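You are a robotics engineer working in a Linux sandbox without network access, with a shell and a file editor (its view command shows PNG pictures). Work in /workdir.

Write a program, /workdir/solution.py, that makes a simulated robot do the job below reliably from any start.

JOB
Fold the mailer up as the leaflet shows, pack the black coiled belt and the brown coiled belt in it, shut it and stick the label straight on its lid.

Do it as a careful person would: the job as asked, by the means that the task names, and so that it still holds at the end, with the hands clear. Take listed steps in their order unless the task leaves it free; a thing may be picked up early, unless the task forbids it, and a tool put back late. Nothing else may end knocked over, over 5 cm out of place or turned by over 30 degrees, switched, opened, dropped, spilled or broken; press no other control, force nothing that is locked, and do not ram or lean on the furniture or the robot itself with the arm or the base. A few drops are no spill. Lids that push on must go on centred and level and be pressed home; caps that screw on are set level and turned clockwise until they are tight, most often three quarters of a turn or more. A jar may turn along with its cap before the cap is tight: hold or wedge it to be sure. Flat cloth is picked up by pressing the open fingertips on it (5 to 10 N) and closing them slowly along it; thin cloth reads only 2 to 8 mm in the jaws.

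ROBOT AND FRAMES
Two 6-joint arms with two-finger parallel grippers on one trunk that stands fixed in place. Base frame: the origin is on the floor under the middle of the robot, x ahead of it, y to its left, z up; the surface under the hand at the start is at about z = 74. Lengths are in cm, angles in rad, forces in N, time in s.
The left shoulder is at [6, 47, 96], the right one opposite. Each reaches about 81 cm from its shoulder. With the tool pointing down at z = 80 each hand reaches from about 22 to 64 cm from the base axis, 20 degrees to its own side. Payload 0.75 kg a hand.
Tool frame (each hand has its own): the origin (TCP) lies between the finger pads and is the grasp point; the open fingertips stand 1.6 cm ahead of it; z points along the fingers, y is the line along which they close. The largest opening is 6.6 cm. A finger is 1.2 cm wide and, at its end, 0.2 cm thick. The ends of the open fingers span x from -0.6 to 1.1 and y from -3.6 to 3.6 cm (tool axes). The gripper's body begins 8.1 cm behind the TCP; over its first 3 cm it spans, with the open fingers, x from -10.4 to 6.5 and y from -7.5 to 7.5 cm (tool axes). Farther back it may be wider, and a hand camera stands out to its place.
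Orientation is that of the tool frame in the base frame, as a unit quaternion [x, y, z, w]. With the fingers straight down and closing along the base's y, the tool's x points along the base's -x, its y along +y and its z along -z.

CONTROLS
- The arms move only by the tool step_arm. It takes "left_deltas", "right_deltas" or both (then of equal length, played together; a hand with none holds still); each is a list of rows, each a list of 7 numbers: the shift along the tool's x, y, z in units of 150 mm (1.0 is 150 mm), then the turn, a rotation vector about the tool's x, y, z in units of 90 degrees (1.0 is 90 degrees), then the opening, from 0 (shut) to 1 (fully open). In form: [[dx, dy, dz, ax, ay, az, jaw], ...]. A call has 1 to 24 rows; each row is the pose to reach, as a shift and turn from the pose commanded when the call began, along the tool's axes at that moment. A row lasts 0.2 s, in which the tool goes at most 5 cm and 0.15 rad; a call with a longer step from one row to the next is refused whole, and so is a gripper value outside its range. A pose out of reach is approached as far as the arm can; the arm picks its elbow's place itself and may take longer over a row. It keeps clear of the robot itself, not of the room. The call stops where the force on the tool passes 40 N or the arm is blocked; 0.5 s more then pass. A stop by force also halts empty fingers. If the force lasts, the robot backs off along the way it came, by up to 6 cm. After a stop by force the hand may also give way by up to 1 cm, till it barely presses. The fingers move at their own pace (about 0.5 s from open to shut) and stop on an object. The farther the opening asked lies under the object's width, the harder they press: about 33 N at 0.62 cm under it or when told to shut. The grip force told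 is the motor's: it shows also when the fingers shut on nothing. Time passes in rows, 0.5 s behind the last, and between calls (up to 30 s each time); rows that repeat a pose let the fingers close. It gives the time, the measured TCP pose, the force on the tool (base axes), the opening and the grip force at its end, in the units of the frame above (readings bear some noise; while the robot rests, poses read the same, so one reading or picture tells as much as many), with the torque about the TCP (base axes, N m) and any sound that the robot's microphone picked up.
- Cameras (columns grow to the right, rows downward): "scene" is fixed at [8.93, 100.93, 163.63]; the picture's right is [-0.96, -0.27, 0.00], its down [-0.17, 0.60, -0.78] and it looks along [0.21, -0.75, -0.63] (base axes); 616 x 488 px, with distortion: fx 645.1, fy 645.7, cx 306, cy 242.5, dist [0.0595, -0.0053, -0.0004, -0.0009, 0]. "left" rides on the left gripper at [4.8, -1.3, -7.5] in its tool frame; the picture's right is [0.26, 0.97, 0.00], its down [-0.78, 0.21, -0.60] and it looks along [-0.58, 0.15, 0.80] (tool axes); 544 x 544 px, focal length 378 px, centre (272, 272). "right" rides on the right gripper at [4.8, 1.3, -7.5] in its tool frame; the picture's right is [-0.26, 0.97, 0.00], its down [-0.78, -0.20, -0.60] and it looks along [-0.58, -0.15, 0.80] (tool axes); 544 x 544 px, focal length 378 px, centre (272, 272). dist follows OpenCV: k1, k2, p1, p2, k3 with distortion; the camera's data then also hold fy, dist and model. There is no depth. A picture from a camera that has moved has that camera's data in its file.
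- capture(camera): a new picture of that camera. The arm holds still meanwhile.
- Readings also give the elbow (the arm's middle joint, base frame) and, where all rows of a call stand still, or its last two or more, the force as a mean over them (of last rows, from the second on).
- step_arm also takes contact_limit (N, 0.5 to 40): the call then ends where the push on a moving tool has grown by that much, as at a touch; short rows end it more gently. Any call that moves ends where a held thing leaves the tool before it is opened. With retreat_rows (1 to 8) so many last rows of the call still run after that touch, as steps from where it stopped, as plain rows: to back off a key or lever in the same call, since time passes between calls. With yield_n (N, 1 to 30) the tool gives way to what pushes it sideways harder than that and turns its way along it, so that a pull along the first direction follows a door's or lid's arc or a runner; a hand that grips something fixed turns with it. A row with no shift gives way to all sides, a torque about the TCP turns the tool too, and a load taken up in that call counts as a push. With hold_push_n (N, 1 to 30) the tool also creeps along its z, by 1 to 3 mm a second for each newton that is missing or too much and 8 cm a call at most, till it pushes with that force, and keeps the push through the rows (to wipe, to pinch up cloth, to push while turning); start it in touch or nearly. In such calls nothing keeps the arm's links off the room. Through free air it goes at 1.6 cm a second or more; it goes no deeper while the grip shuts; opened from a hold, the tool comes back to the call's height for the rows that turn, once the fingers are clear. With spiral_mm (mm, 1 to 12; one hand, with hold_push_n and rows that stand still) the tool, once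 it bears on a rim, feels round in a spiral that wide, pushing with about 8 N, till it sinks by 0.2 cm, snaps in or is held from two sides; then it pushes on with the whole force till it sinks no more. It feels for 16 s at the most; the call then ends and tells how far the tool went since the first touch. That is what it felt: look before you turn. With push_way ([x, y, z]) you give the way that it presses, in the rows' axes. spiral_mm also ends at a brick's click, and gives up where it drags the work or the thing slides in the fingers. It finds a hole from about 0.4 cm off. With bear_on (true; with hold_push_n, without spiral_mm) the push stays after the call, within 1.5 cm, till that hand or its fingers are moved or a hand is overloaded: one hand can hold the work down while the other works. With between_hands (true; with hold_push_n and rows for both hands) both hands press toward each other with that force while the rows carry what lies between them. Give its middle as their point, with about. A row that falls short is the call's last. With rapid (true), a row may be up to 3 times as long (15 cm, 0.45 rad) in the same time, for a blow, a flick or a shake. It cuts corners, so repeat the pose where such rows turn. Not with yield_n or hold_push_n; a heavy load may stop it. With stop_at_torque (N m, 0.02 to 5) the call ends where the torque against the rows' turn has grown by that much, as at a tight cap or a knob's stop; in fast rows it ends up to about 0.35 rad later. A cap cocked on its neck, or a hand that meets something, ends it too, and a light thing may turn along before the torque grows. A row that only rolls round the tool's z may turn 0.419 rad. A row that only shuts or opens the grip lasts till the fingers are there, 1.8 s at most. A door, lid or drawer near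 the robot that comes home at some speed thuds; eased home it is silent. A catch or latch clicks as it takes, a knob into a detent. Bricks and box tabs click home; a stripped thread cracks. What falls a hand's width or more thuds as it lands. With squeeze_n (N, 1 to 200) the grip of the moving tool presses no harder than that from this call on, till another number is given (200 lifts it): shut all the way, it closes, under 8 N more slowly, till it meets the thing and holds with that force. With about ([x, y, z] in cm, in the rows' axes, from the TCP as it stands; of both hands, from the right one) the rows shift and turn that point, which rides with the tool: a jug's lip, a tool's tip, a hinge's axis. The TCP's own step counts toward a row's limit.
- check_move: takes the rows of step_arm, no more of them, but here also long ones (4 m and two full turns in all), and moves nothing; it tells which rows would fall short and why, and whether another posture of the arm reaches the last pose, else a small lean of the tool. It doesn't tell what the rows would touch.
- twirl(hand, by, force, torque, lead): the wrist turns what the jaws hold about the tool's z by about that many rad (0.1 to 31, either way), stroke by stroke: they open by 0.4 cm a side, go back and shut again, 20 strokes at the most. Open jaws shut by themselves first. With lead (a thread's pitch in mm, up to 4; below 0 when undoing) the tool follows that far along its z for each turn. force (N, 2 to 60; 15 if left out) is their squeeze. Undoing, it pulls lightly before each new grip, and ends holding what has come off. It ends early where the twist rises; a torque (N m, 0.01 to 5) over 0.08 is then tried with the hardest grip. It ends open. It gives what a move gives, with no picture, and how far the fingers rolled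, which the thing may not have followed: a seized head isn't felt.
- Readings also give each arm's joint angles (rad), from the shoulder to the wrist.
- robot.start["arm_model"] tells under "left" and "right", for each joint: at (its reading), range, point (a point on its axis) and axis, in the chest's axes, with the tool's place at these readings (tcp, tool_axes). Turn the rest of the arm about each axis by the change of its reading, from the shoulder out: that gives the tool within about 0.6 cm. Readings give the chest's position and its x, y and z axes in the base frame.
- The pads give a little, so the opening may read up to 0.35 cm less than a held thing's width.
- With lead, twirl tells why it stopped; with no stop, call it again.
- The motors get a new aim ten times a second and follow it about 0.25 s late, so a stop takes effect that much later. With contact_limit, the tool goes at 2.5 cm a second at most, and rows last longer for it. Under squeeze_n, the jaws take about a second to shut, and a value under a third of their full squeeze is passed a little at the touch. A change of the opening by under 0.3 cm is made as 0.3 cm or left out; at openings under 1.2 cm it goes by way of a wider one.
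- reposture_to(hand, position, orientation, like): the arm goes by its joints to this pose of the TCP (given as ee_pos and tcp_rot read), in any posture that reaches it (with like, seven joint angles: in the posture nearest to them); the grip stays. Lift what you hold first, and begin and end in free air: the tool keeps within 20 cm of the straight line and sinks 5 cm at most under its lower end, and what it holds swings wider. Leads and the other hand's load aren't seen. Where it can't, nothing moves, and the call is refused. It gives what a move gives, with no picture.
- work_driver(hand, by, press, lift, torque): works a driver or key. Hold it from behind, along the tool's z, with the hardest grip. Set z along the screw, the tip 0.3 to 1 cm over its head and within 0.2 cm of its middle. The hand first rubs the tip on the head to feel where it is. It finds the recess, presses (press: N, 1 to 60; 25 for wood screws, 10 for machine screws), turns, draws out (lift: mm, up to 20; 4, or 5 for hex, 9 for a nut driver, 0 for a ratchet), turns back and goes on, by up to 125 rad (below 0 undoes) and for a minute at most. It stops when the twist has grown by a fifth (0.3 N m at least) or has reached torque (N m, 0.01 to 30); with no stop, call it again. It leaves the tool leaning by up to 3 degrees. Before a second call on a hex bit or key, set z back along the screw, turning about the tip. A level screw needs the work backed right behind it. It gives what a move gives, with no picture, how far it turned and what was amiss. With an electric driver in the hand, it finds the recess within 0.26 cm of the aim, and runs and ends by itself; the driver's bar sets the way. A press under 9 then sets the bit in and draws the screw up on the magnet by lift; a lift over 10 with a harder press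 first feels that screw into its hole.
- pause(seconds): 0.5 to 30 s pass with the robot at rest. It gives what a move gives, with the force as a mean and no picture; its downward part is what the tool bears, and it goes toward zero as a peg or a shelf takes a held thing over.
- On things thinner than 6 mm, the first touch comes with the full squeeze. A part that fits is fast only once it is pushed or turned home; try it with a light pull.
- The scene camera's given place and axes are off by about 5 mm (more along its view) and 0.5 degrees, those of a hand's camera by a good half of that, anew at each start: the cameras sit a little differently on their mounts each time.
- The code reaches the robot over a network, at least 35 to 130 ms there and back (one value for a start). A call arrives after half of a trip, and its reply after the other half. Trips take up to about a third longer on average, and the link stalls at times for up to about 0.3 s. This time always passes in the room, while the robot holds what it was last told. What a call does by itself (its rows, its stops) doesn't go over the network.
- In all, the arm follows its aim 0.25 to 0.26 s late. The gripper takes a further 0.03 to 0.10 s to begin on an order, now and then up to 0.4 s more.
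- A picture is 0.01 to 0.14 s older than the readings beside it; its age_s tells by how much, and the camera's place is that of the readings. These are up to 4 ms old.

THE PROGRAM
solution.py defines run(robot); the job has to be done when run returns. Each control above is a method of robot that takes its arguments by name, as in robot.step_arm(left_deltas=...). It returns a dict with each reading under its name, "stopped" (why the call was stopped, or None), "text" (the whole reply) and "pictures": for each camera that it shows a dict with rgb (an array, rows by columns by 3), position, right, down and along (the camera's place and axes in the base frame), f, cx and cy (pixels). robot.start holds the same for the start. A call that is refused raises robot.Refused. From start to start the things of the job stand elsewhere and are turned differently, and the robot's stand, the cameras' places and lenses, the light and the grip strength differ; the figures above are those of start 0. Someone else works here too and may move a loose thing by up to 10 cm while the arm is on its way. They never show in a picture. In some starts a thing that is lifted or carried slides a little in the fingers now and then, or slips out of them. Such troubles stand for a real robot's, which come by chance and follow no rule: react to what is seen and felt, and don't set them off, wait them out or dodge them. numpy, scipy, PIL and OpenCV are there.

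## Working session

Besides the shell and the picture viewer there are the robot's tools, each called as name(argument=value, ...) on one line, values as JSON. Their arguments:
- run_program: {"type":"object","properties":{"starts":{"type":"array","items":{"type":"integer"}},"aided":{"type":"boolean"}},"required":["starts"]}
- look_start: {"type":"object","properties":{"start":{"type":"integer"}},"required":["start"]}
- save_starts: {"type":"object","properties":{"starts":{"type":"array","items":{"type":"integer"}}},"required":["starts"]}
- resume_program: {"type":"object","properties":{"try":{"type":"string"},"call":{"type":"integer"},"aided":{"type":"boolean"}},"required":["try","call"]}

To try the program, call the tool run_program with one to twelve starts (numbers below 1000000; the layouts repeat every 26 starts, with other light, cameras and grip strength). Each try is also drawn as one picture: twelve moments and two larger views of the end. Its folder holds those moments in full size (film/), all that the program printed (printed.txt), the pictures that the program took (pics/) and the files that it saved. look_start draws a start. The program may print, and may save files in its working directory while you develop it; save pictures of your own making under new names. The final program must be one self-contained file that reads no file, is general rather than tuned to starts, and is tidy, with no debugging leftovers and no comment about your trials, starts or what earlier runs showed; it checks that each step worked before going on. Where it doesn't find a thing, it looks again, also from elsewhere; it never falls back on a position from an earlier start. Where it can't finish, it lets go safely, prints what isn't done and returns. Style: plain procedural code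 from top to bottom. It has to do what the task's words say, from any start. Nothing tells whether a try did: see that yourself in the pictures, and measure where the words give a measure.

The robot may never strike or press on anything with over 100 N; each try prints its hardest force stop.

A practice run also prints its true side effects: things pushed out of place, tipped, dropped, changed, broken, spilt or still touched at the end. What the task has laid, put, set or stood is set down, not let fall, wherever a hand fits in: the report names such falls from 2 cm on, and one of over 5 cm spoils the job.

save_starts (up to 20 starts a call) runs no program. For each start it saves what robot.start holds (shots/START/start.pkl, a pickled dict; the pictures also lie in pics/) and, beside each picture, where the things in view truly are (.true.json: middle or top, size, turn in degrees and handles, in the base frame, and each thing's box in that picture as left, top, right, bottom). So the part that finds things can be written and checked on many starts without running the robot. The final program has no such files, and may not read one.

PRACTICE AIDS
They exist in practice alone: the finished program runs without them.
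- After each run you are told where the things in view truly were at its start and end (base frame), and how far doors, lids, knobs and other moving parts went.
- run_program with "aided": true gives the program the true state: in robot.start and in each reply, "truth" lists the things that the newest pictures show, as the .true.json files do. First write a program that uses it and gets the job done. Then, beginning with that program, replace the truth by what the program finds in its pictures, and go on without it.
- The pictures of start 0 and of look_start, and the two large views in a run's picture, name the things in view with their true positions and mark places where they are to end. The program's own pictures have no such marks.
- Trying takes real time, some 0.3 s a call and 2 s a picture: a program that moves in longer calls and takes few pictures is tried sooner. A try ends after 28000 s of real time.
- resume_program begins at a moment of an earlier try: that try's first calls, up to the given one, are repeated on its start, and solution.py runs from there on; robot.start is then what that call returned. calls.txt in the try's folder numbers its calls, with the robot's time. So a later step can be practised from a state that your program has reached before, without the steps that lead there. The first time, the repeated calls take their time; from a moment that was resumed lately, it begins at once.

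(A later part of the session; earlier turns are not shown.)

```bash
cd /workdir; cat src/a_core.py
```

```text
"""Fold a roll-end mailer, pack two coiled belts in it, shut it and label it.

Lengths are in cm.  The box frame has its origin on the table under the middle of the
mailer's floor, X towards the lid, Y to the left and Z up.
"""
import copy
import re
from collections import namedtuple

import cv2
import numpy as np
from scipy.ndimage import distance_transform_edt, map_coordinates
from scipy.optimize import least_squares
from scipy.spatial import cKDTree
from scipy.spatial.transform import Rotation

HANDS = ('left', 'right')
SIDE = {'left': 1, 'right': -1}
OTHER = {'left': 'right', 'right': 'left'}
TABLE = 74.0
X, Y, Z = np.eye(3)
S = {}
# A hand's true place and axes, its opening, and the force that it is to exert (base frame).
Pose = namedtuple('Pose', 'p R jaw push', defaults=[np.zeros(3)])


class Trouble(Exception):
    """A step did not work out."""


# ---------------------------------------------------------------- geometry

def unit(v):
    v = np.asarray(v, float)
    return v / np.linalg.norm(v)


def rot(axis, a):
    c, s = np.cos(a), np.sin(a)
    return np.array([[[1, 0, 0], [0, c, -s], [0, s, c]],
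                     [[c, 0, s], [0, 1, 0], [-s, 0, c]],
                     [[c, -s, 0], [s, c, 0], [0, 0, 1]]][axis], float)


def turn(v):
    return cv2.Rodrigues(np.asarray(v, float))[0]


def turn_of(R):
    return Rotation.from_matrix(R).as_rotvec()


def frame(z, y):
    """Tool axes with the fingers along z that close as nearly along y as can be."""
    z = unit(z)
    y = unit(np.asarray(y, float) - z * np.dot(y, z))
    return np.column_stack([np.cross(y, z), y, z])


def wrap(a):
    return (a + np.pi) % (2 * np.pi) - np.pi


def sin(deg):
    return np.sin(np.radians(deg))


def cos(deg):
    return np.cos(np.radians(deg))


DOWN = frame([0, 0, -1], [0, 1, 0])

# ---------------------------------------------------------------- arm model

UPPER, FORE, WRIST, KINK = 30.594, 30.0, 19.97, 0.1974
STIFFNESS = 100 * np.array([95, 300, 300, 70, 80, 80.0])
GAP = 6.59
TIP_X, TIP_Z = 0.31, 1.65


def shoulder(h):
    return np.array([6.0, 47.0 * SIDE[h], 96.0])


def forward(h, q):
    """TCP and tool axes at these joint angles."""
    waist = rot(2, q[0])
    fore = waist @ rot(1, q[1] + q[2])
    R = fore @ rot(2, q[3]) @ rot(1, q[4]) @ rot(2, q[5])
    upper = waist @ rot(1, q[1] + KINK)
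    return shoulder(h) + UPPER * upper[:, 2] + FORE * fore[:, 2] + WRIST * R[:, 2], R


def inverse(h, p, R):
    """Joint angles (first axis) for a pose or an array of poses, elbow up and wrist bent forward."""
    x, y, z = np.moveaxis(p - WRIST * R[..., 2] - shoulder(h), -1, 0)
    d = np.clip(np.sqrt(x * x + y * y + z * z), 1, UPPER + FORE - 1e-3)
    q0 = np.arctan2(y, x)
    q1 = np.arctan2(np.hypot(x, y), z) - KINK - np.arccos((UPPER ** 2 + d * d - FORE ** 2) / (2 * UPPER * d))
    q2 = np.pi + KINK - np.arccos((UPPER ** 2 + FORE ** 2 - d * d) / (2 * UPPER * FORE))
    E = np.moveaxis(np.broadcast_to(R, (*x.shape, 3, 3)), (-2, -1), (0, 1))
    out, side = np.cos(q0) * E[0] + np.sin(q0) * E[1], np.cos(q0) * E[1] - np.sin(q0) * E[0]
    under, along = np.cos(q1 + q2) * out - np.sin(q1 + q2) * E[2], np.sin(q1 + q2) * out + np.cos(q1 + q2) * E[2]
    return np.array([q0, q1, q2, np.arctan2(side[2], under[2]), np.arccos(np.clip(along[2], -1, 1)),
                     np.arctan2(along[1], -along[0])])


def slack(h, p, R):
    """How far a pose lies inside what the arm does well; below 0 it lies outside."""
    q = inverse(h, p, R)
    reach = np.linalg.norm(p - WRIST * R[..., 2] - shoulder(h), axis=-1)
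    return np.min([(59.6 - reach) / 10, 1.15 - q[1], 2.95 - q[2], 2.6 - abs(q[3]), q[4] - 0.15, 2.1 - q[4],
                   2.95 - abs(q[5])], 0)


def joint_error(cal, q):
    """True joint angles minus their readings."""
    e = cal[:6].copy()
    e[1] += cal[12] * (np.sin(q[1] + KINK) - 0.7)
    e[2] += cal[13] * (np.sin(q[1] + q[2]) - 0.9)
    return e


def read_pose(h):
    r = S['reply']
    return np.array(r[h + '_ee_pos'], float), Rotation.from_quat(r[h + '_tcp_rot']).as_matrix()


def read_joints(h):
    return inverse(h, *read_pose(h))


def true_pose(h):
    """Where the hand really is, by the calibrated model."""
    if 'rehearsal' in S:
        return S[h]['goal'][:2]
    q = read_joints(h)
    return forward(h, q + joint_error(S[h]['cal'], q))


# ---------------------------------------------------------------- moving

def begin(robot):
    S.clear()
    S.update(robot=robot, reply=robot.start, fold=dict.fromkeys(PANELS, 0.0), white={}, belts={}, locked=set(),
             clicks=0, effort=0)
    for h in HANDS:
        S[h] = dict(cal=np.zeros(14), goal=Pose(None, None, 1.0), holds=None)
        resync(h)


def resync(h):
    """At the start and after a stop the robot aims at where the hand is."""
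    arm = S[h]
    arm.update(sent=read_pose(h), q=read_joints(h), way=np.zeros(6), goal=Pose(*true_pose(h), arm['goal'].jaw))


def command_for(h, pose):
    """What to ask for so that the hand truly gets to a pose and pushes there, for all friction and sag."""
    arm = S[h]
    q = inverse(h, pose.p, pose.R)
    q = q - joint_error(arm['cal'], q - arm['cal'][:6])
    if np.any(pose.push):
        ends = [p + TIP_Z * R[:, 2] for p, R in (forward(h, q + d) for d in 1e-4 * np.eye(7, 6))]
        q = q + (np.array(ends[:6]) - ends[6]) @ pose.push / 1e-4 / STIFFNESS
    arm['way'] = np.clip(arm['way'] + wrap(q - arm['q']) / 0.0015, -1, 1)
    arm['q'] = q
    load = np.sin(q[1] + KINK) + 0.6 * np.sin(q[1] + q[2])
    friction = np.array([2.7, 4.5 + 7 * load, 7.2, 2, 2.5, 2]) / 1000
    return forward(h, q + friction * arm['way'] - [0, (13 * load - 8.5) / 1000, 0, 0, 0, 0])


def between(a, b, t):
    return Pose(a.p + (b.p - a.p) * t, a.R @ turn(turn_of(a.R.T @ b.R) * t), a.jaw + (b.jaw - a.jaw) * t,
                a.push + (b.push - a.push) * t)


def rows_for(a, b, step):
    return max(1, int(np.ceil(max(np.linalg.norm(b.p - a.p) / step, abs(b.jaw - a.jaw) / 0.5,
                                  np.linalg.norm(b.push - a.push) / 6,
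                                  np.linalg.norm(turn_of(a.R.T @ b.R)) / min(0.11, 0.1 * step)))))


def send(paths, options):
    """Play lists of up to 24 poses, one a row.  Returns why they were cut short, if so, and the rows played."""
    commands, rows = {}, {}
    for h, path in paths.items():
        p0, R0 = S[h]['sent']
        commands[h] = [command_for(h, pose) for pose in path]
        rows[h + '_deltas'] = [[*(R0.T @ (p - p0) / 15), *(turn_of(R0.T @ R) / (np.pi / 2)),
                                float(np.clip(pose.jaw, 0, 1))] for (p, R), pose in zip(commands[h], path)]
    reply = S['reply'] = S['robot'].step_arm(**rows, **options)
    S['clicks'] += 'click' in str(reply.get('heard'))
    short = {key.split()[0]: str(reply[key]) for key in reply if 'out of reach' in key}
    cut = reply['stopped'] or ' '.join(short.values())
    row = re.search(r'row (\d+)', cut)
    played = min(int(row.group(1)), len(path)) if row else len(path)
    for h in paths:
        S[h].update(sent=commands[h][played - 1], goal=paths[h][played - 1])
    for h in HANDS:
        if reply['stopped'] or h in short:
            resync(h)
    return cut, played


def move(step=3.0, rest=0, options=None, **ways):
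    """Lead one hand or both through poses, by at most `step` cm a row, and stay for `rest` rows."""
    ways = {h: way if isinstance(way, list) else [way] for h, way in ways.items()}
    legs = max(len(way) for way in ways.values())
    ways = {h: [S[h]['goal']] + way + [way[-1]] * (legs - len(way)) for h, way in ways.items()}
    paths = {h: [] for h in ways}
    for k in range(legs):
        n = max(rows_for(way[k], way[k + 1], step) for way in ways.values())
        for h, way in ways.items():
            paths[h] += [between(way[k], way[k + 1], (i + 1) / n) for i in range(n)]
    for h, path in paths.items():
        path += [path[-1]] * rest
    if 'rehearsal' in S:
        for h, path in paths.items():
            S['rehearsal'][h] += path
            S[h]['goal'] = path[-1]
        return
    for first in range(0, len(path), 24):
        idle = {h: S[h]['goal'] for h in HANDS if h not in paths and np.any(S[h]['goal'].push)}
        cut, played = send({h: path[first:first + 24] for h, path in paths.items()}, options or {})
        if cut:
            return go_on(cut, {h: path[first + played - 1:] for h, path in paths.items()}, idle, step, options)


def go_on(cut, paths, idle, step, options):
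    """A stop takes the push off a resting hand too: put it back, and carry on if the cause is harmless."""
    stopped = S['reply']['stopped']
    if stopped and idle:
        move(**idle)
    if stopped and 'left the tool' not in stopped:
        raise Trouble(cut)
    if not stopped and any(rows_for(S[h]['goal'], path[0]._replace(push=np.zeros(3)), 1.5) > 1
                           for h, path in paths.items()):
        raise Trouble(cut)
    if all(len(path) > 1 for path in paths.values()):
        move(step, 0, options, **{h: path[1:] for h, path in paths.items()})


def wait(seconds):
    if 'rehearsal' not in S:
        S['reply'] = S['robot'].pause(seconds=seconds)


def gap(h):
    return S['reply'][h + '_finger_gap']


# ---------------------------------------------------------------- the box frame

def box_axes():
    return rot(2, S['box'][2])


def to_base(point):
    return np.array([*S['box'][:2], TABLE]) + box_axes() @ np.asarray(point, float)


def to_box(point):
    return (np.asarray(point, float) - [*S['box'][:2], TABLE]) @ box_axes()


def tip_in_tool(jaw, finger):
    return np.array([TIP_X, finger * jaw * GAP / 2, TIP_Z])


def mirror(h):
    return np.diag([1.0, SIDE[h], 1.0])


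def at(h, point, R, jaw=0.0, finger=0, push=(0, 0, 0)):
    """The pose that puts a fingertip (0: the middle of both) at a point of the box frame.

    All is given as for the left hand, and is mirrored for the right one.
    """
    M = mirror(h)
    R = box_axes() @ M @ R @ M
    return Pose(to_base(M @ point) - R @ tip_in_tool(jaw, SIDE[h] * finger), R, jaw, box_axes() @ M @ push)


def tip(h, finger=0):
    """Where a fingertip is now, in the terms of `at`."""
    p, R = true_pose(h)
    return mirror(h) @ to_box(p + R @ tip_in_tool(S[h]['goal'].jaw, SIDE[h] * finger))


def leaning(x, y, closing=90):
    """Tool axes of a hand whose wrist leans by so many degrees towards X and Y; it closes at an angle to X."""
    return frame([-np.tan(np.radians(x)), -np.tan(np.radians(y)), -1], [cos(closing), sin(closing), 0])


# ---------------------------------------------------------------- the mailer's panels

CARD = 0.28


def both_sides(half):
    return half + [(x, -y) for x, y in half[::-1]]


def panel_table():
    """For each panel: its parent, a point of its crease, the way it points when flat, and its outline."""
    ear = [(5.5, 8.48), (5.5, 12.7), (5.9, 13.05), (9.25, 13.05), (10.63, 10.7), (10.78, 8.48)]
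    wing = [(11.25, 7.7), (11.65, 9.2), (12.25, 10.1), (13.0, 10.9), (14.1, 11.75), (15.4, 12.55), (18.4, 12.55),
            (20.05, 7.7)]
    tuck = [(20.97, 7.2), (24.2, 7.2), (25.0, 7.0), (25.6, 6.55), (26.0, 5.9), (26.1, 5.3)]
    table = {'floor': (None, 0, Z, both_sides([(-5.15, 8.82), (5.15, 8.82)])),
             'front': ('floor', 5.15, -X, both_sides([(-11.0, 1.05), (-11.0, 8.48), (-5.15, 8.48)])),
             'back': ('floor', 5.15, X, both_sides([(5.15, 8.48), (11.06, 8.48)])),
             'lid': ('back', 11.06, X, both_sides([(11.06, 7.7), (20.97, 7.7)])),
             'tuck': ('lid', 20.97, X, both_sides(tuck))}
    for h, s in SIDE.items():
        for name, parent, crease, outline in (
                ('front ear', 'front', 8.48, [(-x, y) for x, y in ear]), ('back ear', 'back', 8.48, ear),
                ('wing', 'lid', 7.7, wing),
                ('outer', 'floor', 8.82, [(-5.25, 8.82), (-5.25, 14.73), (5.25, 14.73), (5.25, 8.82)]),
                ('top', h + ' outer', 14.73, [(-4.85, 14.73), (-4.85, 15.4), (4.85, 15.4), (4.85, 14.73)]),
                ('inner', h + ' top', 15.4, [(-4.85, 15.4), (-4.55, 20.8), (4.55, 20.8), (4.85, 15.4)])):
            table[h + ' ' + name] = (parent, crease, s * Y, [(x, s * y) for x, y in outline])
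    return table


PANELS = panel_table()


def panel_pose(name, fold):
    """The turn and shift that take a panel from where it lay flat to where the creases' angles put it."""
    parent, crease, way, _ = PANELS[name]
    if parent is None:
        return np.eye(3), np.zeros(3)
    R, t = panel_pose(parent, fold)
    hinge, bend = crease * way + CARD / 2 * Z, turn(np.radians(fold.get(name, 0)) * np.cross(way, Z))
    return R @ bend, R @ (hinge - bend @ hinge) + t


def folded(name, points, fold):
    R, t = panel_pose(name, fold)
    return np.asarray(points, float) @ R.T + t
```

```bash
cd /workdir; cat src/b_vision.py src/c_setup.py
```

```text
# ---------------------------------------------------------------- cameras

MOUNT = np.array([4.82, -1.28, -7.48]), turn([-0.5436, -0.4184, 1.264])
FINGER_OUTLINES = (np.array([(100, 171.5), (149, 165), (154.8, 166.5), (152.5, 200), (128, 245)]),
                   np.array([(440, 254), (393.5, 225.5), (391, 225.3), (376.5, 253), (385, 303)]))
FINGER_SHADES = [np.int32([(0, 150), (178, 138), (178, 215), (70, 420), (90, 544), (0, 544)]),
                 np.int32([(544, 290), (395, 195), (352, 245), (372, 400), (430, 544), (544, 544)])]
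HALF_OUTLINE = np.array([
    (-9.97, 0), (-10.1, 0.52), (-10.5, 0.92), (-11.0, 1.05), (-11.0, 8.48), (-10.78, 8.5), (-10.63, 10.7),
    (-9.25, 13.05), (-5.9, 13.05), (-5.5, 12.7), (-5.25, 12.7), (-5.25, 14.6), (-4.85, 14.6), (-4.55, 20.8),
    (-0.9, 20.8), (-0.75, 21.15), (0.75, 21.15), (0.9, 20.8), (4.55, 20.8), (4.85, 14.6), (5.25, 14.6),
    (5.25, 12.7), (5.5, 12.7), (5.9, 13.05), (9.25, 13.05), (10.63, 10.7), (10.78, 8.5), (11.25, 7.75),
    (11.65, 9.2), (12.25, 10.1), (13.0, 10.9), (14.1, 11.75), (15.4, 12.55), (18.4, 12.55), (20.05, 7.75),
    (20.85, 7.75), (20.85, 7.2), (24.2, 7.2), (25.0, 7.0), (25.6, 6.55), (26.0, 5.9), (26.1, 5.3), (26.1, 0)])
OUTLINE = np.vstack([HALF_OUTLINE, (HALF_OUTLINE * [1, -1])[-2:0:-1]])


def mount(h, cal):
    """Place and axes of a hand's camera in its tool frame."""
    c, R = MOUNT
    if h == 'right':
        c, R = c * [1, -1, 1], np.diag([1, -1, 1]) @ R @ np.diag([-1, 1, 1])
    return c + cal[6:9], turn(cal[9:12]) @ R


def place_camera(view, cal):
    """Set a hand picture's camera from its joint readings and a calibration."""
    p, R = forward(view['name'], view['q'] + joint_error(cal, view['q']))
    c, axes = mount(view['name'], cal)
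    view['place'], view['axes'] = p + R @ c, R @ axes


def white_of(rgb):
    """A camera's colour cast, from the bright and nearly grey parts of a picture."""
    pixels = rgb.reshape(-1, 3)[::7]
    grey = pixels.mean(1)
    tint = pixels[(grey > np.percentile(grey, 55)) & (pixels.max(1) < 250)]
    tint = tint / tint.mean(1, keepdims=True)
    warmth = tint[:, 0] - tint[:, 2]
    return np.median(tint[warmth < np.percentile(warmth, 10) + 0.1], 0)


def view_of(name, pic):
    """A picture with its camera, a grey image and a measure of how card-coloured it is."""
    rgb = cv2.GaussianBlur(pic['rgb'].astype(np.float32), (0, 0), 0.8)
    if name not in S['white']:
        S['white'][name] = white_of(rgb)
    rgb = rgb / S['white'][name]
    return dict(name=name, rgb=rgb, grey=rgb.mean(2), warm=rgb[..., 0] - rgb[..., 2],
                f=np.array([pic['f'], pic.get('fy', pic['f'])]), centre=np.array([pic['cx'], pic['cy']]) - 0.5,
                dist=pic.get('dist'), place=np.array(pic['position']),
                axes=np.column_stack([pic['right'], pic['down'], pic['along']]))


def look(name):
    view = view_of(name, S['robot'].capture(camera=name)['pictures'][name])
    if name in HANDS:
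        view['q'] = read_joints(name)
        place_camera(view, S[name]['cal'])
    elif 'scene' in S:
        view['place'], view['axes'] = S['scene']
    return view


def project(view, points):
    Q = (points - view['place']) @ view['axes']
    xy = Q[..., :2] / np.maximum(Q[..., 2:], 1e-3)
    if view['dist'] is not None:
        k1, k2, p1, p2, k3 = view['dist']
        xy = np.clip(xy, -1.5, 1.5)
        x, y = xy[..., 0], xy[..., 1]
        r2 = x * x + y * y
        g = 1 + r2 * (k1 + r2 * (k2 + r2 * k3))
        xy = np.stack([x * g + 2 * p1 * x * y + p2 * (r2 + 2 * x * x),
                       y * g + p1 * (r2 + 2 * y * y) + 2 * p2 * x * y], -1)
    return view['centre'] + view['f'] * xy


def sample(image, uv, order=1):
    return map_coordinates(image, [uv[..., 1], uv[..., 0]], order=order, mode='constant')


def sample_rgb(view, uv):
    return np.stack([sample(view['rgb'][..., c], uv) for c in range(3)], -1)


def placed(points, box):
    return np.asarray(points, float) @ rot(2, box[2]).T + [box[0], box[1], TABLE]


def along_outline(polygon, step, shortest):
    """Points along a clockwise polygon with their outward normals."""
    points, normals = [], []
    for a, b in zip(polygon, np.roll(polygon, -1, 0)):
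        length = np.linalg.norm(b - a)
        if length >= shortest:
            d = (b - a) / length
            n = max(1, int((length - 0.3) / step))
            for t in (np.arange(n) + 0.5) / n:
                points.append([*(a + d * (0.15 + t * (length - 0.3))), CARD])
                normals.append([-d[1], d[0], 0])
    return np.array(points), np.array(normals)


RIM, RIM_OUT = along_outline(OUTLINE, 0.35, 0.9)


def find_edges(view, points, outward, reach):
    """Near each model point, where the card's colour ends: usable ones, pixels, pixel normals."""
    u = project(view, points)
    t = project(view, points + 0.05 * np.cross([0, 0, 1], outward)) - u
    n = np.column_stack([t[:, 1], -t[:, 0]]) / (np.linalg.norm(t, axis=1, keepdims=True) + 1e-9)
    n *= np.sign(((project(view, points + 0.05 * outward) - u) * n).sum(1))[:, None]
    s = np.arange(-reach - 1.5, reach + 1.6, 0.5)
    profile = sample(view['warm'], u[:, None] + s[None, :, None] * n[:, None])
    drop, s = profile[:, :-6] - profile[:, 6:], s[3:-3]
    k = np.clip((drop * (1 - 0.3 * (s / reach) ** 2)).argmax(1), 1, len(s) - 2)
    a, b, c = (drop[np.arange(len(k)), k + d] for d in (-1, 0, 1))
    edge = u + (s[k] + 0.25 * np.clip((a - c) / np.minimum(a - 2 * b + c, -1e-6), -1, 1))[:, None] * n
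    inside = sample(view['grey'], edge - 4 * n)
    good = ((b > 0.09 * inside) & (inside > 25) & (sample(view['grey'], edge + 9 * n) > 0.5 * inside)
            & ((points - view['place']) @ view['axes'][:, 2] > 3))
    return good, edge, n


def match_blank(view, box):
    """Match the flat blank's outline in one picture whose camera may be some degrees off."""
    view = dict(view)
    points, outward = placed(RIM, box), RIM_OUT @ rot(2, box[2]).T
    share = view['warm'] / (view['grey'] + 20)
    card = (share > 0.17).astype(np.float32)
    bare = ((share < 0.12) & (view['grey'] > 50)).astype(np.float32)
    axes, best = view['axes'], (-1, None)
    for a in np.radians(np.arange(-8, 8.1)):
        for b in np.radians(np.arange(-8, 8.1)):
            view['axes'] = axes @ turn([a, b, 0])
            score = (sample(card, project(view, points - 0.6 * outward), 0)
                     * sample(bare, project(view, points + 0.6 * outward), 0)).sum()
            best = max(best, (score, view['axes']), key=lambda x: x[0])
    view['axes'] = best[1]
    for reach in (30, 22, 15, 10, 6, 4, 3):
        good, edge, n = find_edges(view, points, outward, reach)
        if good.sum() < 30:
            return None
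        axes, place = view['axes'], view['place']

        def misfit(v):
            view['axes'], view['place'] = axes @ turn(v[:3]), place + v[3:]
            return np.r_[((project(view, points[good]) - edge[good]) * n[good]).sum(1), v[3:] * reach / 12]
        left = misfit(least_squares(misfit, np.zeros(6), loss='cauchy', f_scale=reach / 5).x)[:-3]
    close = np.flatnonzero(good)[abs(left) < 1.5]
    if len(close) < 50 or len(close) < 0.7 * good.sum():
        return None
    return RIM[close], edge[close], n[close]


def find_fingertips(h, views):
    """The pixels of the two open fingertips, from pictures with different backgrounds."""
    grey = np.minimum(np.mean([v['grey'] for v in views], 0), 110)
    if h == 'right':
        grey = grey[:, ::-1]
    found = []
    for sign, outline in zip((1, -1), FINGER_OUTLINES):
        points, normals = [], []
        for a, b in zip(outline[:-1], outline[1:]):
            length = np.linalg.norm(b - a)
            if length > 10:
                d = (b - a) / length
                points += [a + d * t for t in np.linspace(3, length - 3, 12)]
                normals += [sign * np.array([d[1], -d[0]])] * 12
        shift = np.zeros(2)
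        for span in (np.arange(-40, 41.0), np.arange(-1, 1.01, 0.1)):
            shifts = shift + np.stack(np.meshgrid(span, span), -1).reshape(-1, 2)
            uv, n = shifts[:, None] + np.array(points), 1.2 * np.array(normals)
            contrast = (sample(grey, uv + n) - sample(grey, uv - n)).reshape(len(shifts), 3, -1).mean(2)
            shift = shifts[np.sqrt(np.maximum(contrast, 0)).sum(1).argmax()]
        found.append(outline[2:4].mean(0) + shift)
    if h == 'right':
        found = [[grey.shape[1] - 1 - u, v] for u, v in found[::-1]]
    return np.array(found)


def fit_arms(views):
    """Joint offsets and camera mounts of both arms, and the blank's place, from its outline."""
    tips = {h: find_fingertips(h, [v for v in views if v['name'] == h]) for h in HANDS}
    views = [v for v in views if v['match'] is not None]
    spread = np.r_[[0.03] * 6, [0.3] * 3, [0.006] * 3, [0.008] * 2]
    scale = np.r_[spread, spread, 2, 2, 0.1]
    start = np.r_[np.zeros(28), S['box']]
    start[[13, 27]] = 0.01

    def misfit(v):
        cal = {'left': v[:14], 'right': v[14:28]}
        parts = [(v - start) / scale]
        for view in views:
            place_camera(view, cal[view['name']])
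            points, edge, n = view['match']
            parts.append(((project(view, placed(points, v[28:])) - edge) * n).sum(1) / 3)
        for h in HANDS:
            place, axes = mount(h, cal[h])
            ends = np.array([[TIP_X, -3.28, TIP_Z], [TIP_X, 3.28, TIP_Z]])
            parts.append((project({**views[0], 'place': place, 'axes': axes}, ends) - tips[h]).ravel() / 0.7)
        return np.concatenate(parts)
    fit = least_squares(misfit, start, x_scale=scale, loss='soft_l1')
    S['left']['cal'], S['right']['cal'], S['box'] = fit.x[:14], fit.x[14:28], fit.x[28:]
    return 3 * np.median(abs(misfit(fit.x)[31:]))


# ---------------------------------------------------------------- what stands on the table

MAP_STEP = 0.5
MAP = np.stack([*np.meshgrid(np.arange(5, 90, MAP_STEP), np.arange(-60, 75, MAP_STEP), indexing='ij'),
                np.full((170, 270), TABLE)], -1)
BELT_RADIUS, BELT_HEIGHT, FEEDER_HEIGHT = 2.6, 1.8, 7.5
LABEL = np.array(both_sides([(-4, 3), (4, 3)]))
FEEDER = np.array(both_sides([(-1.65, 6), (10.15, 6)]))


def steepness(view, points):
    """How steeply a camera looks down on points: 1 is straight down, 0 is out of the picture or behind a finger."""
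    free, rays = np.ones(view['grey'].shape, np.uint8), points - view['place']
    if view['name'] in HANDS:
        free = cv2.fillPoly(free, FINGER_SHADES, 0)[:, ::SIDE[view['name']]]
    seen = sample(free, project(view, points), 0) * (rays @ view['axes'][:, 2] > 1)
    return -rays[..., 2] / np.linalg.norm(rays, axis=-1) * seen


def top_view(views, height):
    """The table from above, pieced together from the steepest views; true for things of this height."""
    points = MAP + height * Z
    steepest, rgb = np.zeros(MAP.shape[:2]), np.zeros(MAP.shape, np.float32)
    for view in views:
        steep = steepness(view, points)
        take = steep > steepest
        rgb[take] = sample_rgb(view, project(view, points[take])) / np.percentile(view['grey'], 90)
        steepest = np.maximum(steepest, steep)
    return rgb


def card_and_table(rgb):
    """Masks of what is card-coloured and of what is as pale as the table, which counts as 1."""
    grey = rgb.mean(-1)
    share = (rgb[..., 0] - rgb[..., 2]) / (grey + 0.1)
    return (share > 0.2) & (share < 0.8) & (grey > 0.16), (abs(share) < 0.1) & (grey > 0.45)


def painted(polygon, pose):
    """The cells of the map that a polygon covers."""
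    cells = (polygon @ rot(2, pose[2])[:2, :2].T + pose[:2] - MAP[0, 0, :2]) / MAP_STEP
    return cv2.fillPoly(np.zeros(MAP.shape[:2], np.uint8), [np.int32(cells[:, ::-1] + 0.5)], 1)


def widened(mask, by):
    return distance_transform_edt(mask == 0) * MAP_STEP <= by


def drawn(polygon):
    return painted(polygon, np.r_[MAP[60, 60, :2], 0]) > 0


def locate(parts):
    """How well and where some `drawn` shapes together best cover the evidence (0 to 1) that goes with each."""
    best = (-1, None)
    for yaw in range(-180, 180, 3):
        score = 1
        for shape, evidence in parts:
            turned = cv2.warpAffine(np.float32(shape[:121, :121] / shape.sum()),
                                    cv2.getRotationMatrix2D((60, 60), yaw, 1), (121, 121))
            score = score * cv2.matchTemplate(np.pad(np.float32(evidence), 60), turned, cv2.TM_CCORR)
        i, j = np.unravel_index(score.argmax(), score.shape)
        best = max(best, (score[i, j], np.r_[MAP[i, j, :2], np.radians(yaw)]), key=lambda x: x[0])
    return best


def find_blank(views):
    """The rough place of the flat blank, or None."""
    card, table = np.sum([card_and_table(top_view([view], 0)) for view in views], 0)
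    share, blank = (card + 0.15) / (card + table + 0.3), drawn(OUTLINE)
    score, box = locate([(blank, share), (widened(blank, 3) & ~blank, 1 - share)])
    return box if score > 0.42 else None


def find_label(views):
    """The rough place of the printed label on its dark feeder, X pointing into the feeder, or None."""
    grey = top_view(views, FEEDER_HEIGHT).mean(2)
    pale, label, feeder = np.clip(grey * 4 - 1.7, 0, 1), drawn(LABEL), drawn(FEEDER)
    ink = cv2.dilate(np.uint8(cv2.morphologyEx(grey, cv2.MORPH_BLACKHAT, np.ones((4, 4))) > 0.12), np.ones((3, 3)))
    score, label = locate([(label, pale), (drawn(0.7 * LABEL), ink), (feeder & ~label, (1 - pale) * (grey > 0)),
                           (widened(feeder, 9) & ~widened(feeder, 5), grey > 0.4)])
    return label if score > 0.25 else None


def colour_of(place, views):
    """The colour of a belt that lies at a place, or None if it is no belt's."""
    ring = np.array([[place[0] + 1.8 * cos(a), place[1] + 1.8 * sin(a), TABLE + BELT_HEIGHT] for a in range(0, 360, 15)])
    seen = [np.median(sample_rgb(view, project(view, ring)), 0) for view in views if steepness(view, ring).min() > 0.6]
    if not seen:
        return None
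    red, green, blue = np.exp(np.mean(np.log(np.array(seen) + 1), 0))
    if red < 1.12 * green:
        return 'black'
    if red > 1.45 * green + 2 * (green - blue):
        return 'red'
    return 'brown' if red - green > 1.4 * (green - blue) else None


def find_belts(views):
    """The rough places of the belts, by colour: dark rings with something paler all round."""
    green = top_view(views, BELT_HEIGHT)[..., 1]
    x, y = np.mgrid[-9:10, -9:10] * MAP_STEP
    radius, contrasts = np.hypot(x, y), []
    for a in range(0, 360, 45):
        sector = x * cos(a) + y * sin(a) > cos(25) * radius
        inner, outer = (cv2.filter2D(green, -1, np.float32(mask / mask.sum())) for mask in
                        (sector & (abs(radius - 1.7) < 0.6), sector & (abs(radius - 3.7) < 0.6)))
        contrasts.append((outer - inner) / (outer + 0.1) * (inner > 0.02))
    open_table = cv2.blur(np.float32(green > 0.45), (31, 31))
    score, belts = np.sort(contrasts, 0)[:4].mean(0) * np.minimum(1, 1.4 * open_table) ** 2, {}
    score[(MAP[..., :2] @ S['edge'][0] < S['edge'][1] + 2) | (np.linalg.norm(MAP[..., :2], axis=2) > 85)] = 0
    while score.max() > 0.3:
        place = MAP[np.unravel_index(score.argmax(), score.shape)][:2].copy()
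        belts.setdefault(colour_of(place, views), place)
        score[np.linalg.norm(MAP[..., :2] - place, axis=2) < 2 * BELT_RADIUS] = 0
    belts.pop(None, None)
    return belts


def find_table_edge(rgb):
    """The table's near edge, as its inward normal and its distance from the robot."""
    card, table = card_and_table(rgb)
    near = (np.linalg.norm(MAP[..., :2] - [30, 0], axis=2) < 50) & (rgb.sum(2) > 0) & ~card
    cells, votes, lines = MAP[near][:, :2], np.where(table[near], 1, -1), []
    for angle in range(-80, 81):
        normal = np.array([cos(angle), sin(angle)])
        strips, depths = np.histogram(cells @ normal, np.arange(0, 45, MAP_STEP), weights=votes)
        steps = np.convolve(strips, [1] * 8 + [-1] * 8, 'valid')
        lines.append((steps.max(), normal, depths[steps.argmax() + 8]))
    return max(lines, key=lambda line: line[0])[1:]


def find_leaflet(rgb):
    """The heights of the leaning leaflet over the map.  It shows by its pictures, which are card-coloured too."""
    normal, edge = S['edge']
    others = painted(OUTLINE, S['box'])
    for belt in S['belts'].values():
        others[np.linalg.norm(MAP[..., :2] - belt, axis=2) < BELT_RADIUS] = 1
    prints = card_and_table(rgb)[0] & ~widened(others, 3) & (MAP[..., :2] @ normal > edge + 25)
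    prints = cv2.morphologyEx(prints.astype(np.uint8), cv2.MORPH_OPEN, np.ones((4, 4)))
    count, groups = cv2.connectedComponents(widened(prints, 6).astype(np.uint8))
    if count < 2:
        return np.zeros(prints.shape)
    cells = MAP[(groups == np.bincount(groups[prints > 0]).argmax()) & (prints > 0)][:, :2]
    hull = cv2.convexHull(np.float32(np.vstack([cells, cells + 30 * normal])))[:, 0]
    return 0.9 * MAP_STEP * distance_transform_edt(widened(painted(hull, np.zeros(3)), 5.5))


def survey(views):
    """Find the table's edge, the leaflet, the feeder and the belts.  True if all that is needed was seen."""
    flat = top_view(views, 0)
    S['edge'], S['label'] = find_table_edge(flat), find_label(views)
    S['belts'] = find_belts(views)
    S['leaflet'] = find_leaflet(flat)
    return S['label'] is not None and 'black' in S['belts'] and 'brown' in S['belts']


# ---------------------------------------------------------------- getting ready

def park_pose(h):
    return Pose(np.array([27.0, 36.0 * SIDE[h], 101.0]), DOWN, 1.0)


def viewing_pose(target, distance, lean, roll):
    """A pose whose camera looks at a point, the fingers leaning by (x, y) and rolled."""
    R = frame([lean[0], lean[1], -1], [-sin(roll), cos(roll), 0])
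    return Pose(target - R @ (np.array([4.8, 0, -7.5]) + distance * unit([-0.42, 0, 0.9])), R, 1.0)


def overview():
    """Pictures of the whole table from high above."""
    views = []
    for h, s in SIDE.items():
        for x, y, lean in ((38, 4, (-0.2, -0.45)), (58, 18, (0.05, -0.3)), (42, 38, (-0.25, 0))):
            move(step=4, **{h: viewing_pose(np.array([x, s * y, TABLE]), 44, (lean[0], s * lean[1]), 0)})
            views.append(look(h))
        move(step=4, **{h: park_pose(h)})
    return views


def calibration_poses(h):
    """Some well spread poses from which the hand sees much of the blank's outline."""
    rng = np.random.default_rng(0)
    poses = []
    for _ in range(8000):
        target = to_base([rng.uniform(-3, 16), rng.uniform(-11, 11), 0])
        pose = viewing_pose(target, rng.uniform(20, 32), rng.uniform(-0.7, 0.7, 2), rng.uniform(-100, 100))
        p, R = pose[:2]
        if (86 < p[2] < 98 and 27 < p[0] < 50 and (p - 20 * R[:, 2])[0] > 26 and slack(h, p, R) > 0.15
                and abs(inverse(h, p, R)[3]) < 1.3):
            poses.append(pose)
    if len(poses) < 20:
        raise Trouble('the mailer lies out of reach')
    joints = np.array([inverse(h, pose.p, pose.R) for pose in poses[:250]]) * [2, 2, 1.5, 1, 1, 0.6]
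    chosen = [int(np.argmin(np.linalg.norm(joints - joints.mean(0), axis=1)))]
    while len(chosen) < 7:
        chosen.append(int(np.argmax(np.linalg.norm(joints[:, None] - joints[chosen], axis=2).min(1))))
    return [poses[i] for i in sorted(chosen, key=lambda i: joints[i, 5])]


def calibrate():
    """Learn how each hand and its camera really sit, from pictures of the blank, which are returned."""
    views = []
    for h in HANDS:
        for pose in calibration_poses(h):
            move(step=4, **{h: pose})
            views.append(look(h))
            views[-1]['match'] = match_blank(views[-1], S['box'])
        move(step=4, **{h: park_pose(h)})
    if any(sum(v['name'] == h and v['match'] is not None for v in views) < 4 for h in HANDS):
        raise Trouble('too little of the blank is seen')
    misfit = fit_arms(views)
    note('calibrated', misfit)
    for h in HANDS:
        S[h]['goal'] = Pose(*forward(h, S[h]['q'] + joint_error(S[h]['cal'], S[h]['q'])), 1.0)
    if misfit > 1.5:
        raise Trouble('the pictures of the blank do not agree')
    for view in views:
        place_camera(view, S[view['name']]['cal'])
    return views
```

```bash
cd /workdir; cat src/d_room.py src/e_track.py src/f_hold.py
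```

```text
# ---------------------------------------------------------------- keeping clear

def shell(near, far):
    """Points on a block between two rectangles (x from, x to, y from, y to, z)."""
    points, layers = [], np.linspace(near, far, int(abs(near[4] - far[4])) + 2)
    for x0, x1, y0, y1, z in layers:
        x, y = np.meshgrid(np.linspace(x0, x1, int(x1 - x0) + 2), np.linspace(y0, y1, int(y1 - y0) + 2))
        outer = np.isin(x, (x0, x1)) | np.isin(y, (y0, y1)) | (z == near[4])
        points += [(a, b, z) for a, b in zip(x[outer], y[outer])]
    return np.array(points)


def panel_points(outline):
    outline = np.float32(outline)
    grid = np.meshgrid(*[np.linspace(a, b, int((b - a) / 0.5) + 2) for a, b in zip(outline.min(0), outline.max(0))])
    return np.array([(x, y, CARD / 2) for x, y in np.reshape(grid, (2, -1)).T
                     if cv2.pointPolygonTest(outline, (float(x), float(y)), True) > -0.05])


FINGER = np.vstack([shell((-0.17, 0.79, 0, 0.2, 1.65), (-0.6, 1.1, 0, 0.35, 0.6)),
                    shell((-0.6, 1.1, 0, 0.35, 0.6), (-2.8, 2.8, 0, 2.6, -5)),
                    shell((-2.8, 2.8, 0, 2.6, -5), (-2.8, 2.8, 0, 2.6, -7.4))])
HAND_BODY = np.vstack([shell((-2.6, 2.6, -7.6, 7.6, -7.4), (-2.6, 2.6, -7.6, 7.6, -10.3)),
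                       shell((2.6, 6.5, -3, 3, -7), (2.6, 6.5, -3, 3, -9.5)),
                       shell((-11, -2.6, -2.2, 2.2, -9.5), (-11, -2.6, -2.2, 2.2, -13.5)),
                       shell((-3.2, 3.2, -3.2, 3.2, -10.3), (-3.2, 3.2, -3.2, 3.2, -23))[::2]])
PANEL_POINTS = {name: panel_points(panel[3]) for name, panel in PANELS.items()}


def hand_points(pose):
    finger = FINGER + pose.jaw * GAP / 2 * Y
    return np.vstack([finger, finger * [1, -1, 1], HAND_BODY]) @ pose.R.T + pose.p


def mailer_points():
    return placed(np.vstack([folded(name, points, S['fold']) for name, points in PANEL_POINTS.items()]), S['box'])


def map_room(without=()):
    """Note for each place over the map how far it is from the leaflet, the feeder and the belts."""
    heights = S['leaflet'].copy()
    heights[(painted(FEEDER, S['label']) | painted(LABEL, S['label'])) > 0] = FEEDER_HEIGHT
    for colour, belt in S['belts'].items():
        if colour not in without:
            heights[np.linalg.norm(MAP[..., :2] - belt, axis=2) < BELT_RADIUS + 0.3] = BELT_HEIGHT
    free = np.arange(0, 26, MAP_STEP) >= np.minimum(heights, 18)[..., None]
    S['room'] = np.float32(distance_transform_edt(free) - 0.5) * MAP_STEP


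def room_gap(points):
    cells = np.clip(np.int32((points - MAP[0, 0]) / MAP_STEP + 0.5), 0, np.array(S['room'].shape) - 1)
    return S['room'][cells[..., 0], cells[..., 1], cells[..., 2]]


def hand_gap(points):
    """As `room_gap`, but also from the robot's own trunk."""
    return np.minimum(room_gap(points), np.maximum(points[..., 0] - 15.3, points[..., 2] - 85))


def lack(have, need):
    return np.maximum(need - have, 0) ** 2


def crowding(h):
    """A function that tells for poses of a hand how badly they crowd anything or strain the arm."""
    near = cKDTree(np.vstack([mailer_points(), hand_points(S[OTHER[h]]['goal'])]))

    def measure(poses):
        points = np.array([hand_points(pose) for pose in poses])
        gaps = np.min([near.query(points, distance_upper_bound=2.5)[0], hand_gap(points), points[..., 2] - TABLE], 0)
        reach = slack(h, np.array([pose.p for pose in poses]), np.array([pose.R for pose in poses]))
        return lack(gaps.min(1), 2.5) + 20 * lack(gaps.min(1), 1.0) + 500 * lack(reach, 0.1)
    return measure


def leg(h, a, b):
    """Poses on a straight line from a to b, with the wrist turning the way that its joints allow."""
    q0, q1 = inverse(h, a.p, a.R), inverse(h, b.p, b.R)
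    n = int(max(np.linalg.norm(b.p - a.p) / 2, abs(q1 - q0).max() / 0.2)) + 1
    return [between(a, b, t)._replace(R=forward(h, q0 + (q1 - q0) * t)[1]) for t in np.arange(1, n) / n] + [b]


def travel(h, pose):
    """Go to a pose through free air, by the clearest of some ways."""
    if 'rehearsal' in S:
        S[h]['goal'] = pose
        return S['rehearsal'][h].append(pose)
    first, measure, out = S[h]['goal']._replace(push=np.zeros(3)), crowding(h), SIDE[h] * box_axes()[:, 1]

    def cost(a, b):
        return measure(leg(h, a, b)).sum() + 0.05 * np.linalg.norm(b.p - a.p)

    def stand_offs(end):
        back, front = -end.R[:, 2], -box_axes()[:, 0]
        return [end._replace(p=end.p + by) for by in (0, 6 * Z, 7 * back, 13 * Z, 4 * back + 9 * out + 4 * Z,
                                                      6 * back + 13 * out + 10 * Z, 5 * back + 5 * front + 12 * Z)]
    starts, ends = [(cost(first, a), a) for a in stand_offs(first)], [(cost(b, pose), b) for b in stand_offs(pose)]
    best = (np.inf, None, None)
    for least, a, b in sorted([(c + d, a, b) for c, a in starts for d, b in ends], key=lambda way: way[0]):
        if least + 0.05 * np.linalg.norm(b.p - a.p) < best[0] - 0.2:
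            best = min(best, (least + cost(a, b), a, b), key=lambda way: way[0])
    _, a, b = best
    move(step=4, **{h: [way for way in (a, *leg(h, a, b)[1:-1:2], b, pose) if way is not first]})


def park(h):
    if 'rehearsal' not in S:
        travel(h, park_pose(h))


# ---------------------------------------------------------------- finding room for a step

def rehearse(steps, sliding=False):
    """Think steps through: the poses that each hand would take and the points that the mailer would cover."""
    before = dict(S)
    S.update({key: copy.copy(S[key]) for key in ('fold', 'belts', 'locked', *HANDS)},
             rehearsal=dict(left=[], right=[], card=[], sliding=sliding))
    try:
        for step, *args in steps:
            step(*args)
        S['rehearsal']['card'].append(mailer_points())
        return S['rehearsal']
    finally:
        S.clear()
        S.update(before)


def undersides(clouds):
    """Of many points, the lowest over each square cm."""
    points = np.vstack(clouds)
    points = points[np.argsort(points[:, 2])]
    return points[np.unique(np.round(points[:, :2]) @ [1000, 1], return_index=True)[1]]


def carried(points, boxes):
    """Where points get to that ride with the mailer to each of several places."""
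    turns = Rotation.from_rotvec(boxes[:, 2:] * Z).as_matrix()
    return to_box(points) @ turns.transpose(0, 2, 1) + np.c_[boxes[:, :2], np.full(len(boxes), TABLE)][:, None]


def best_place(h, steps, turning):
    """The place for the mailer, held by this hand, where some steps have most room and are well within reach."""
    need, held, here = rehearse(steps), S[h]['goal'], S['box']
    poses = {g: need[g][::1 + len(need[g]) // 60] + need[g][-1:] + [held] * (g == h) for g in HANDS}
    hands = undersides([hand_points(pose) for g in HANDS for pose in poses[g]])
    load = undersides([mailer_points(), hand_points(held)])[::2]
    card = undersides([mailer_points(), *need['card']])[::2]
    feet = np.vstack([hands[hands[:, 2] < TABLE + 0.7], placed([(x, y, 0) for x, y in PANELS['floor'][3]], here)])

    def cost(boxes):
        turns = Rotation.from_rotvec((boxes[:, 2:] - here[2]) * Z).as_matrix()[:, None]
        terms = [lack(hand_gap(carried(hands, boxes)).min(1), 2), lack(room_gap(carried(card, boxes)).min(1), 1.7),
                 lack((carried(feet, boxes)[..., :2] @ S['edge'][0]).min(1) - S['edge'][1], 2.5),
                 sum(4 * lack(room_gap(carried(load, here + t * (boxes - here))).min(1), 0.8) for t in (0.3, 0.6, 0.8))]
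        for g in HANDS:
            if poses[g]:
                p, R = (np.array([pose[k] for pose in poses[g]]) for k in (0, 1))
                terms.append(50 * lack(slack(g, carried(p, boxes), turns @ R).min(1), 0.22))
        S['terms'] = np.array(terms)
        return sum(terms) + 0.01 * np.linalg.norm((boxes - here) * [1, 1, 15], axis=1)
    grid, best = np.mgrid[-7:8, -7:8, -4 * turning:4 * turning + 1].reshape(3, -1).T * [1, 1, 0.07], here
    for boxes in (3 * grid, grid[abs(grid[:, :2]).max(1) < 5]):
        best = best + boxes[cost(best + boxes).argmin()]
    stay, go = cost(np.array([here, best]))
    return best if go < stay - 0.1 else here


def bring(h, *steps):
    """With the hand that holds the mailer, slide it to where some steps can be done.  True if it had to move.

    A pinch can also turn it, a pressing fingertip can't.
    """
    if not S[h]['holds'] or 'rehearsal' in S and not S['rehearsal']['sliding']:
        return False
    old, goal, turning = S['box'], S[h]['goal'], S[h]['holds'] == 'pinch'
    new = best_place(h, steps, turning)
    if new is old:
        return False
    inside, way = (to_box(goal.p), box_axes().T @ goal.R), []
    for t in np.linspace(0, 1, 7):
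        S['box'] = old + t * (new - old)
        way.append(Pose(to_base(inside[0]), box_axes() @ inside[1], goal.jaw, goal.push * (not turning)))
        if 'rehearsal' in S:
            S['rehearsal']['card'].append(mailer_points())
    move(step=0.9, **{h: way + [way[-1]._replace(push=goal.push)]})
    return True


def watch(h, target, way, distance):
    """Take a picture of a point from about this direction."""
    rng, now = np.random.default_rng(0), inverse(h, *S[h]['goal'][:2])
    poses = [viewing_pose(target, distance, rng.normal(-way[:2] / way[2], 0.45), rng.uniform(-150, 150))
             for _ in range(400)]
    p, R = np.array([pose.p for pose in poses]), np.array([pose.R for pose in poses])
    costs = (12 * np.linalg.norm(R @ unit([0.42, 0, -0.9]) - unit(way), axis=1) + 500 * lack(slack(h, p, R), 0.25)
             + 0.5 * np.linalg.norm(inverse(h, p, R).T - now, axis=1) + 2 * lack(1.3, abs(inverse(h, p, R)[3])))
    few = np.argsort(costs)[:25]
    travel(h, poses[few[np.argmin(costs[few] + 2 * crowding(h)([poses[i] for i in few]))]])
    return look(h)


# ---------------------------------------------------------------- following the mailer

def track(views):
    pass


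def observe(h):
    """Look at the mailer with a free hand and bring its place and its creases' angles up to date."""
    if 'rehearsal' not in S:
        middle = to_base([1, 3 * SIDE[h], 4])
        track([watch(h, middle, box_axes() @ mirror(h) @ way, 31) for way in ([-0.42, 0.2, 0.88], [-0.12, 0.74, 0.66])])


# ---------------------------------------------------------------- holding the mailer

def raised(pose, by):
    return pose._replace(p=pose.p + by * Z, push=np.zeros(3))


def drawn_back(pose, by):
    return pose._replace(p=pose.p - by * pose.R[:, 2], push=np.zeros(3))


def touch_down(h, point, R, jaw, finger=0):
    """Set a fingertip on the surface at a point; returns the height at which it reads there."""
    level = np.array(point, float) + (0.48 * abs(R[2, 0]) + 0.28 * abs(R[2, 1])) * Z
    travel(h, at(h, level + 3 * Z, R, jaw, finger))
    move(**{h: at(h, level + 1.2 * Z, R, jaw, finger)})
    move(step=0.4, **{h: at(h, level - 0.35 * Z, R, jaw, finger)})
    return tip(h, finger)[2]


def hold(h, point, R, force):
    """Press the mailer on the table with the shut fingers."""
    level = touch_down(h, point, R, 0.0)
    move(**{h: at(h, [*point[:2], level], R, push=-force * Z)})
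    S[h]['holds'] = 'press'


def lift_off(h, height=3.0):
    goal, S[h]['holds'] = S[h]['goal'], None
    move(**{h: [raised(goal, 0), raised(goal, 1), raised(goal, height)]})


def pinch(h, pose, jaw, run):
    """Come along the fingers to a pose, with them so far open, and shut them."""
    travel(h, drawn_back(pose._replace(jaw=jaw), run))
    move(step=1.2, rest=2, **{h: [pose._replace(jaw=jaw), pose]})
    S[h]['holds'] = 'pinch'


def let_go(h, jaw, run=5):
    goal, S[h]['holds'] = drawn_back(S[h]['goal'], 0), None
    move(**{h: [goal, goal._replace(jaw=jaw), goal._replace(jaw=jaw), drawn_back(goal._replace(jaw=jaw), run)]})


def grip_side_wall(h):
    """Hold the mailer by a finished side wall."""
    if S[h]['holds'] != 'pinch':
        pinch(h, at(h, [-1.3, 8.48, 4.5], leaning(-44, 0)), 0.5, 6)
        move(**{h: S[h]['goal']._replace(push=-20 * Z)})


def release(h):
    if S[h]['holds'] == 'pinch':
        let_go(h, 0.5, 6)
    elif S[h]['holds']:
        lift_off(h)


# ---------------------------------------------------------------- bending panels

def own(h, name):
    """A panel's full name; of a pair, the one on this hand's side is meant."""
    return name if name in PANELS else h + ' ' + name


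def angle(h, name):
    return S['fold'][own(h, name)]


def bent(h, fold):
    return {**S['fold'], **{own(h, name): a for name, a in fold.items()}}


def expect(h, fold):
    S['fold'] = bent(h, fold)


def spot(h, name, point, fold):
    """Where a point of the flat blank is at these crease angles, in the terms of `at`."""
    return mirror(h) @ folded(own(h, name), mirror(h) @ point, bent(h, fold))


def axes(h, name, fold):
    """How a panel is turned at these crease angles, in the terms of `at`."""
    return mirror(h) @ panel_pose(own(h, name), bent(h, fold))[0] @ mirror(h)


def bend(h, folds, pose_for, step=1.5):
    """Move the hand as `pose_for` says while the creases go through these angles."""
    way, last = [], {name: angle(h, name) for fold in folds for name in fold}
    for fold in folds:
        stages = [{name: a + u * (fold.get(name, a) - a) for name, a in last.items()} for u in np.arange(1, 7) / 6]
        way, last = way + [pose_for(stage) for stage in stages], stages[-1]
    expect(h, last)
    move(step=step, **{h: way})


def pinched(h, name, point, R):
    """For `bend`: the shut hand keeps its place and its axes on a panel."""
    return lambda fold: at(h, spot(h, name, point, fold), axes(h, name, fold) @ R)


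def pitched(out, pitch, finger, side=0):
    """Tool axes that close along `out` and lean that way, with the given finger as the outer one."""
    along = out * sin(pitch) + Z * cos(pitch)
    return frame(-along * cos(side) - np.cross(Z, out) * sin(side), finger * (out * cos(pitch) - Z * sin(pitch)))


def pry(h, foot, out, reach, finger, top, force):
    """Bend a flat panel up to an angle with a fingertip that presses on its edge, so that it stays a little raised.

    `foot` lies under the crease, and the edge lies `reach` from it along `out`.
    """
    foot, R = np.array([*foot, 0.0]), pitched(out, 9, finger)
    foot = foot + touch_down(h, foot + (reach + 0.8) * out, R, 0.7, finger) * Z

    def radial(a):
        return cos(a) * out + sin(a) * Z

    def on_arc(a, r, push=(0, 0, 0)):
        return at(h, foot + r * radial(a), R, 0.7, finger, push)

    def radius():
        d = tip(h, finger) - foot
        return np.hypot(d[2], d @ out)
    move(step=0.3, **{h: [on_arc(0, reach - 0.1, -f * out - 10 * Z) for f in (force / 2, force)]})
    edge = radius()
    for a in np.linspace(0, top, int(top / 11) + 1)[1:]:
        push = 3 * radial(a + 90) - force * np.interp(a, [32, 80], [1, 0.5]) * radial(a)
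        move(step=0.5, **{h: on_arc(a, edge - 0.1, push)})
        if radius() < edge - 0.7:
            break
    note('pry', edge - reach, a, radius() - edge)
    move(step=1, **{h: [on_arc(a, edge + 0.3), on_arc(a, edge + 1.3), on_arc(35, reach + 2.5)]})


def scoop(h, foot, out, reach, finger, pitch, depth, side=0):
    """Run the outer finger under a lifted edge and raise the panel till it lies on the pad."""
    foot, R = np.array([*foot, 0.0]), pitched(out, pitch, finger, side)
    level = touch_down(h, foot + (reach + 0.8) * out, R, 1.0, finger)
    along = sin(pitch) * out + cos(pitch) * Z
    way = [at(h, foot + (reach - 0.3) * out + level * Z, R, 1.0, finger, -3 * Z)]
    for a in np.linspace(0, 90 - pitch, 7)[1:]:
        edge = foot + reach * (cos(a) * out + sin(a) * Z) + CARD / 2 * Z
        under = min(depth, (edge[2] - level) / cos(pitch))
        way.append(at(h, edge - under * along - 0.4 * (1 - a / (90 - pitch)) * out, R, 1.0, finger))
    move(step=0.6, **{h: way})


def do(h, step, done, *later):
    """Unless it is done already: make room for a step (and for later ones), do it, and see that it has worked."""
    if done():
        return
    if bring(OTHER[h], (step, h), *later):
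        observe(h)
    step(h)
    observe(h)
    if not done():
        raise Trouble(step.__name__.replace('_', ' ') + ' did not work')
```

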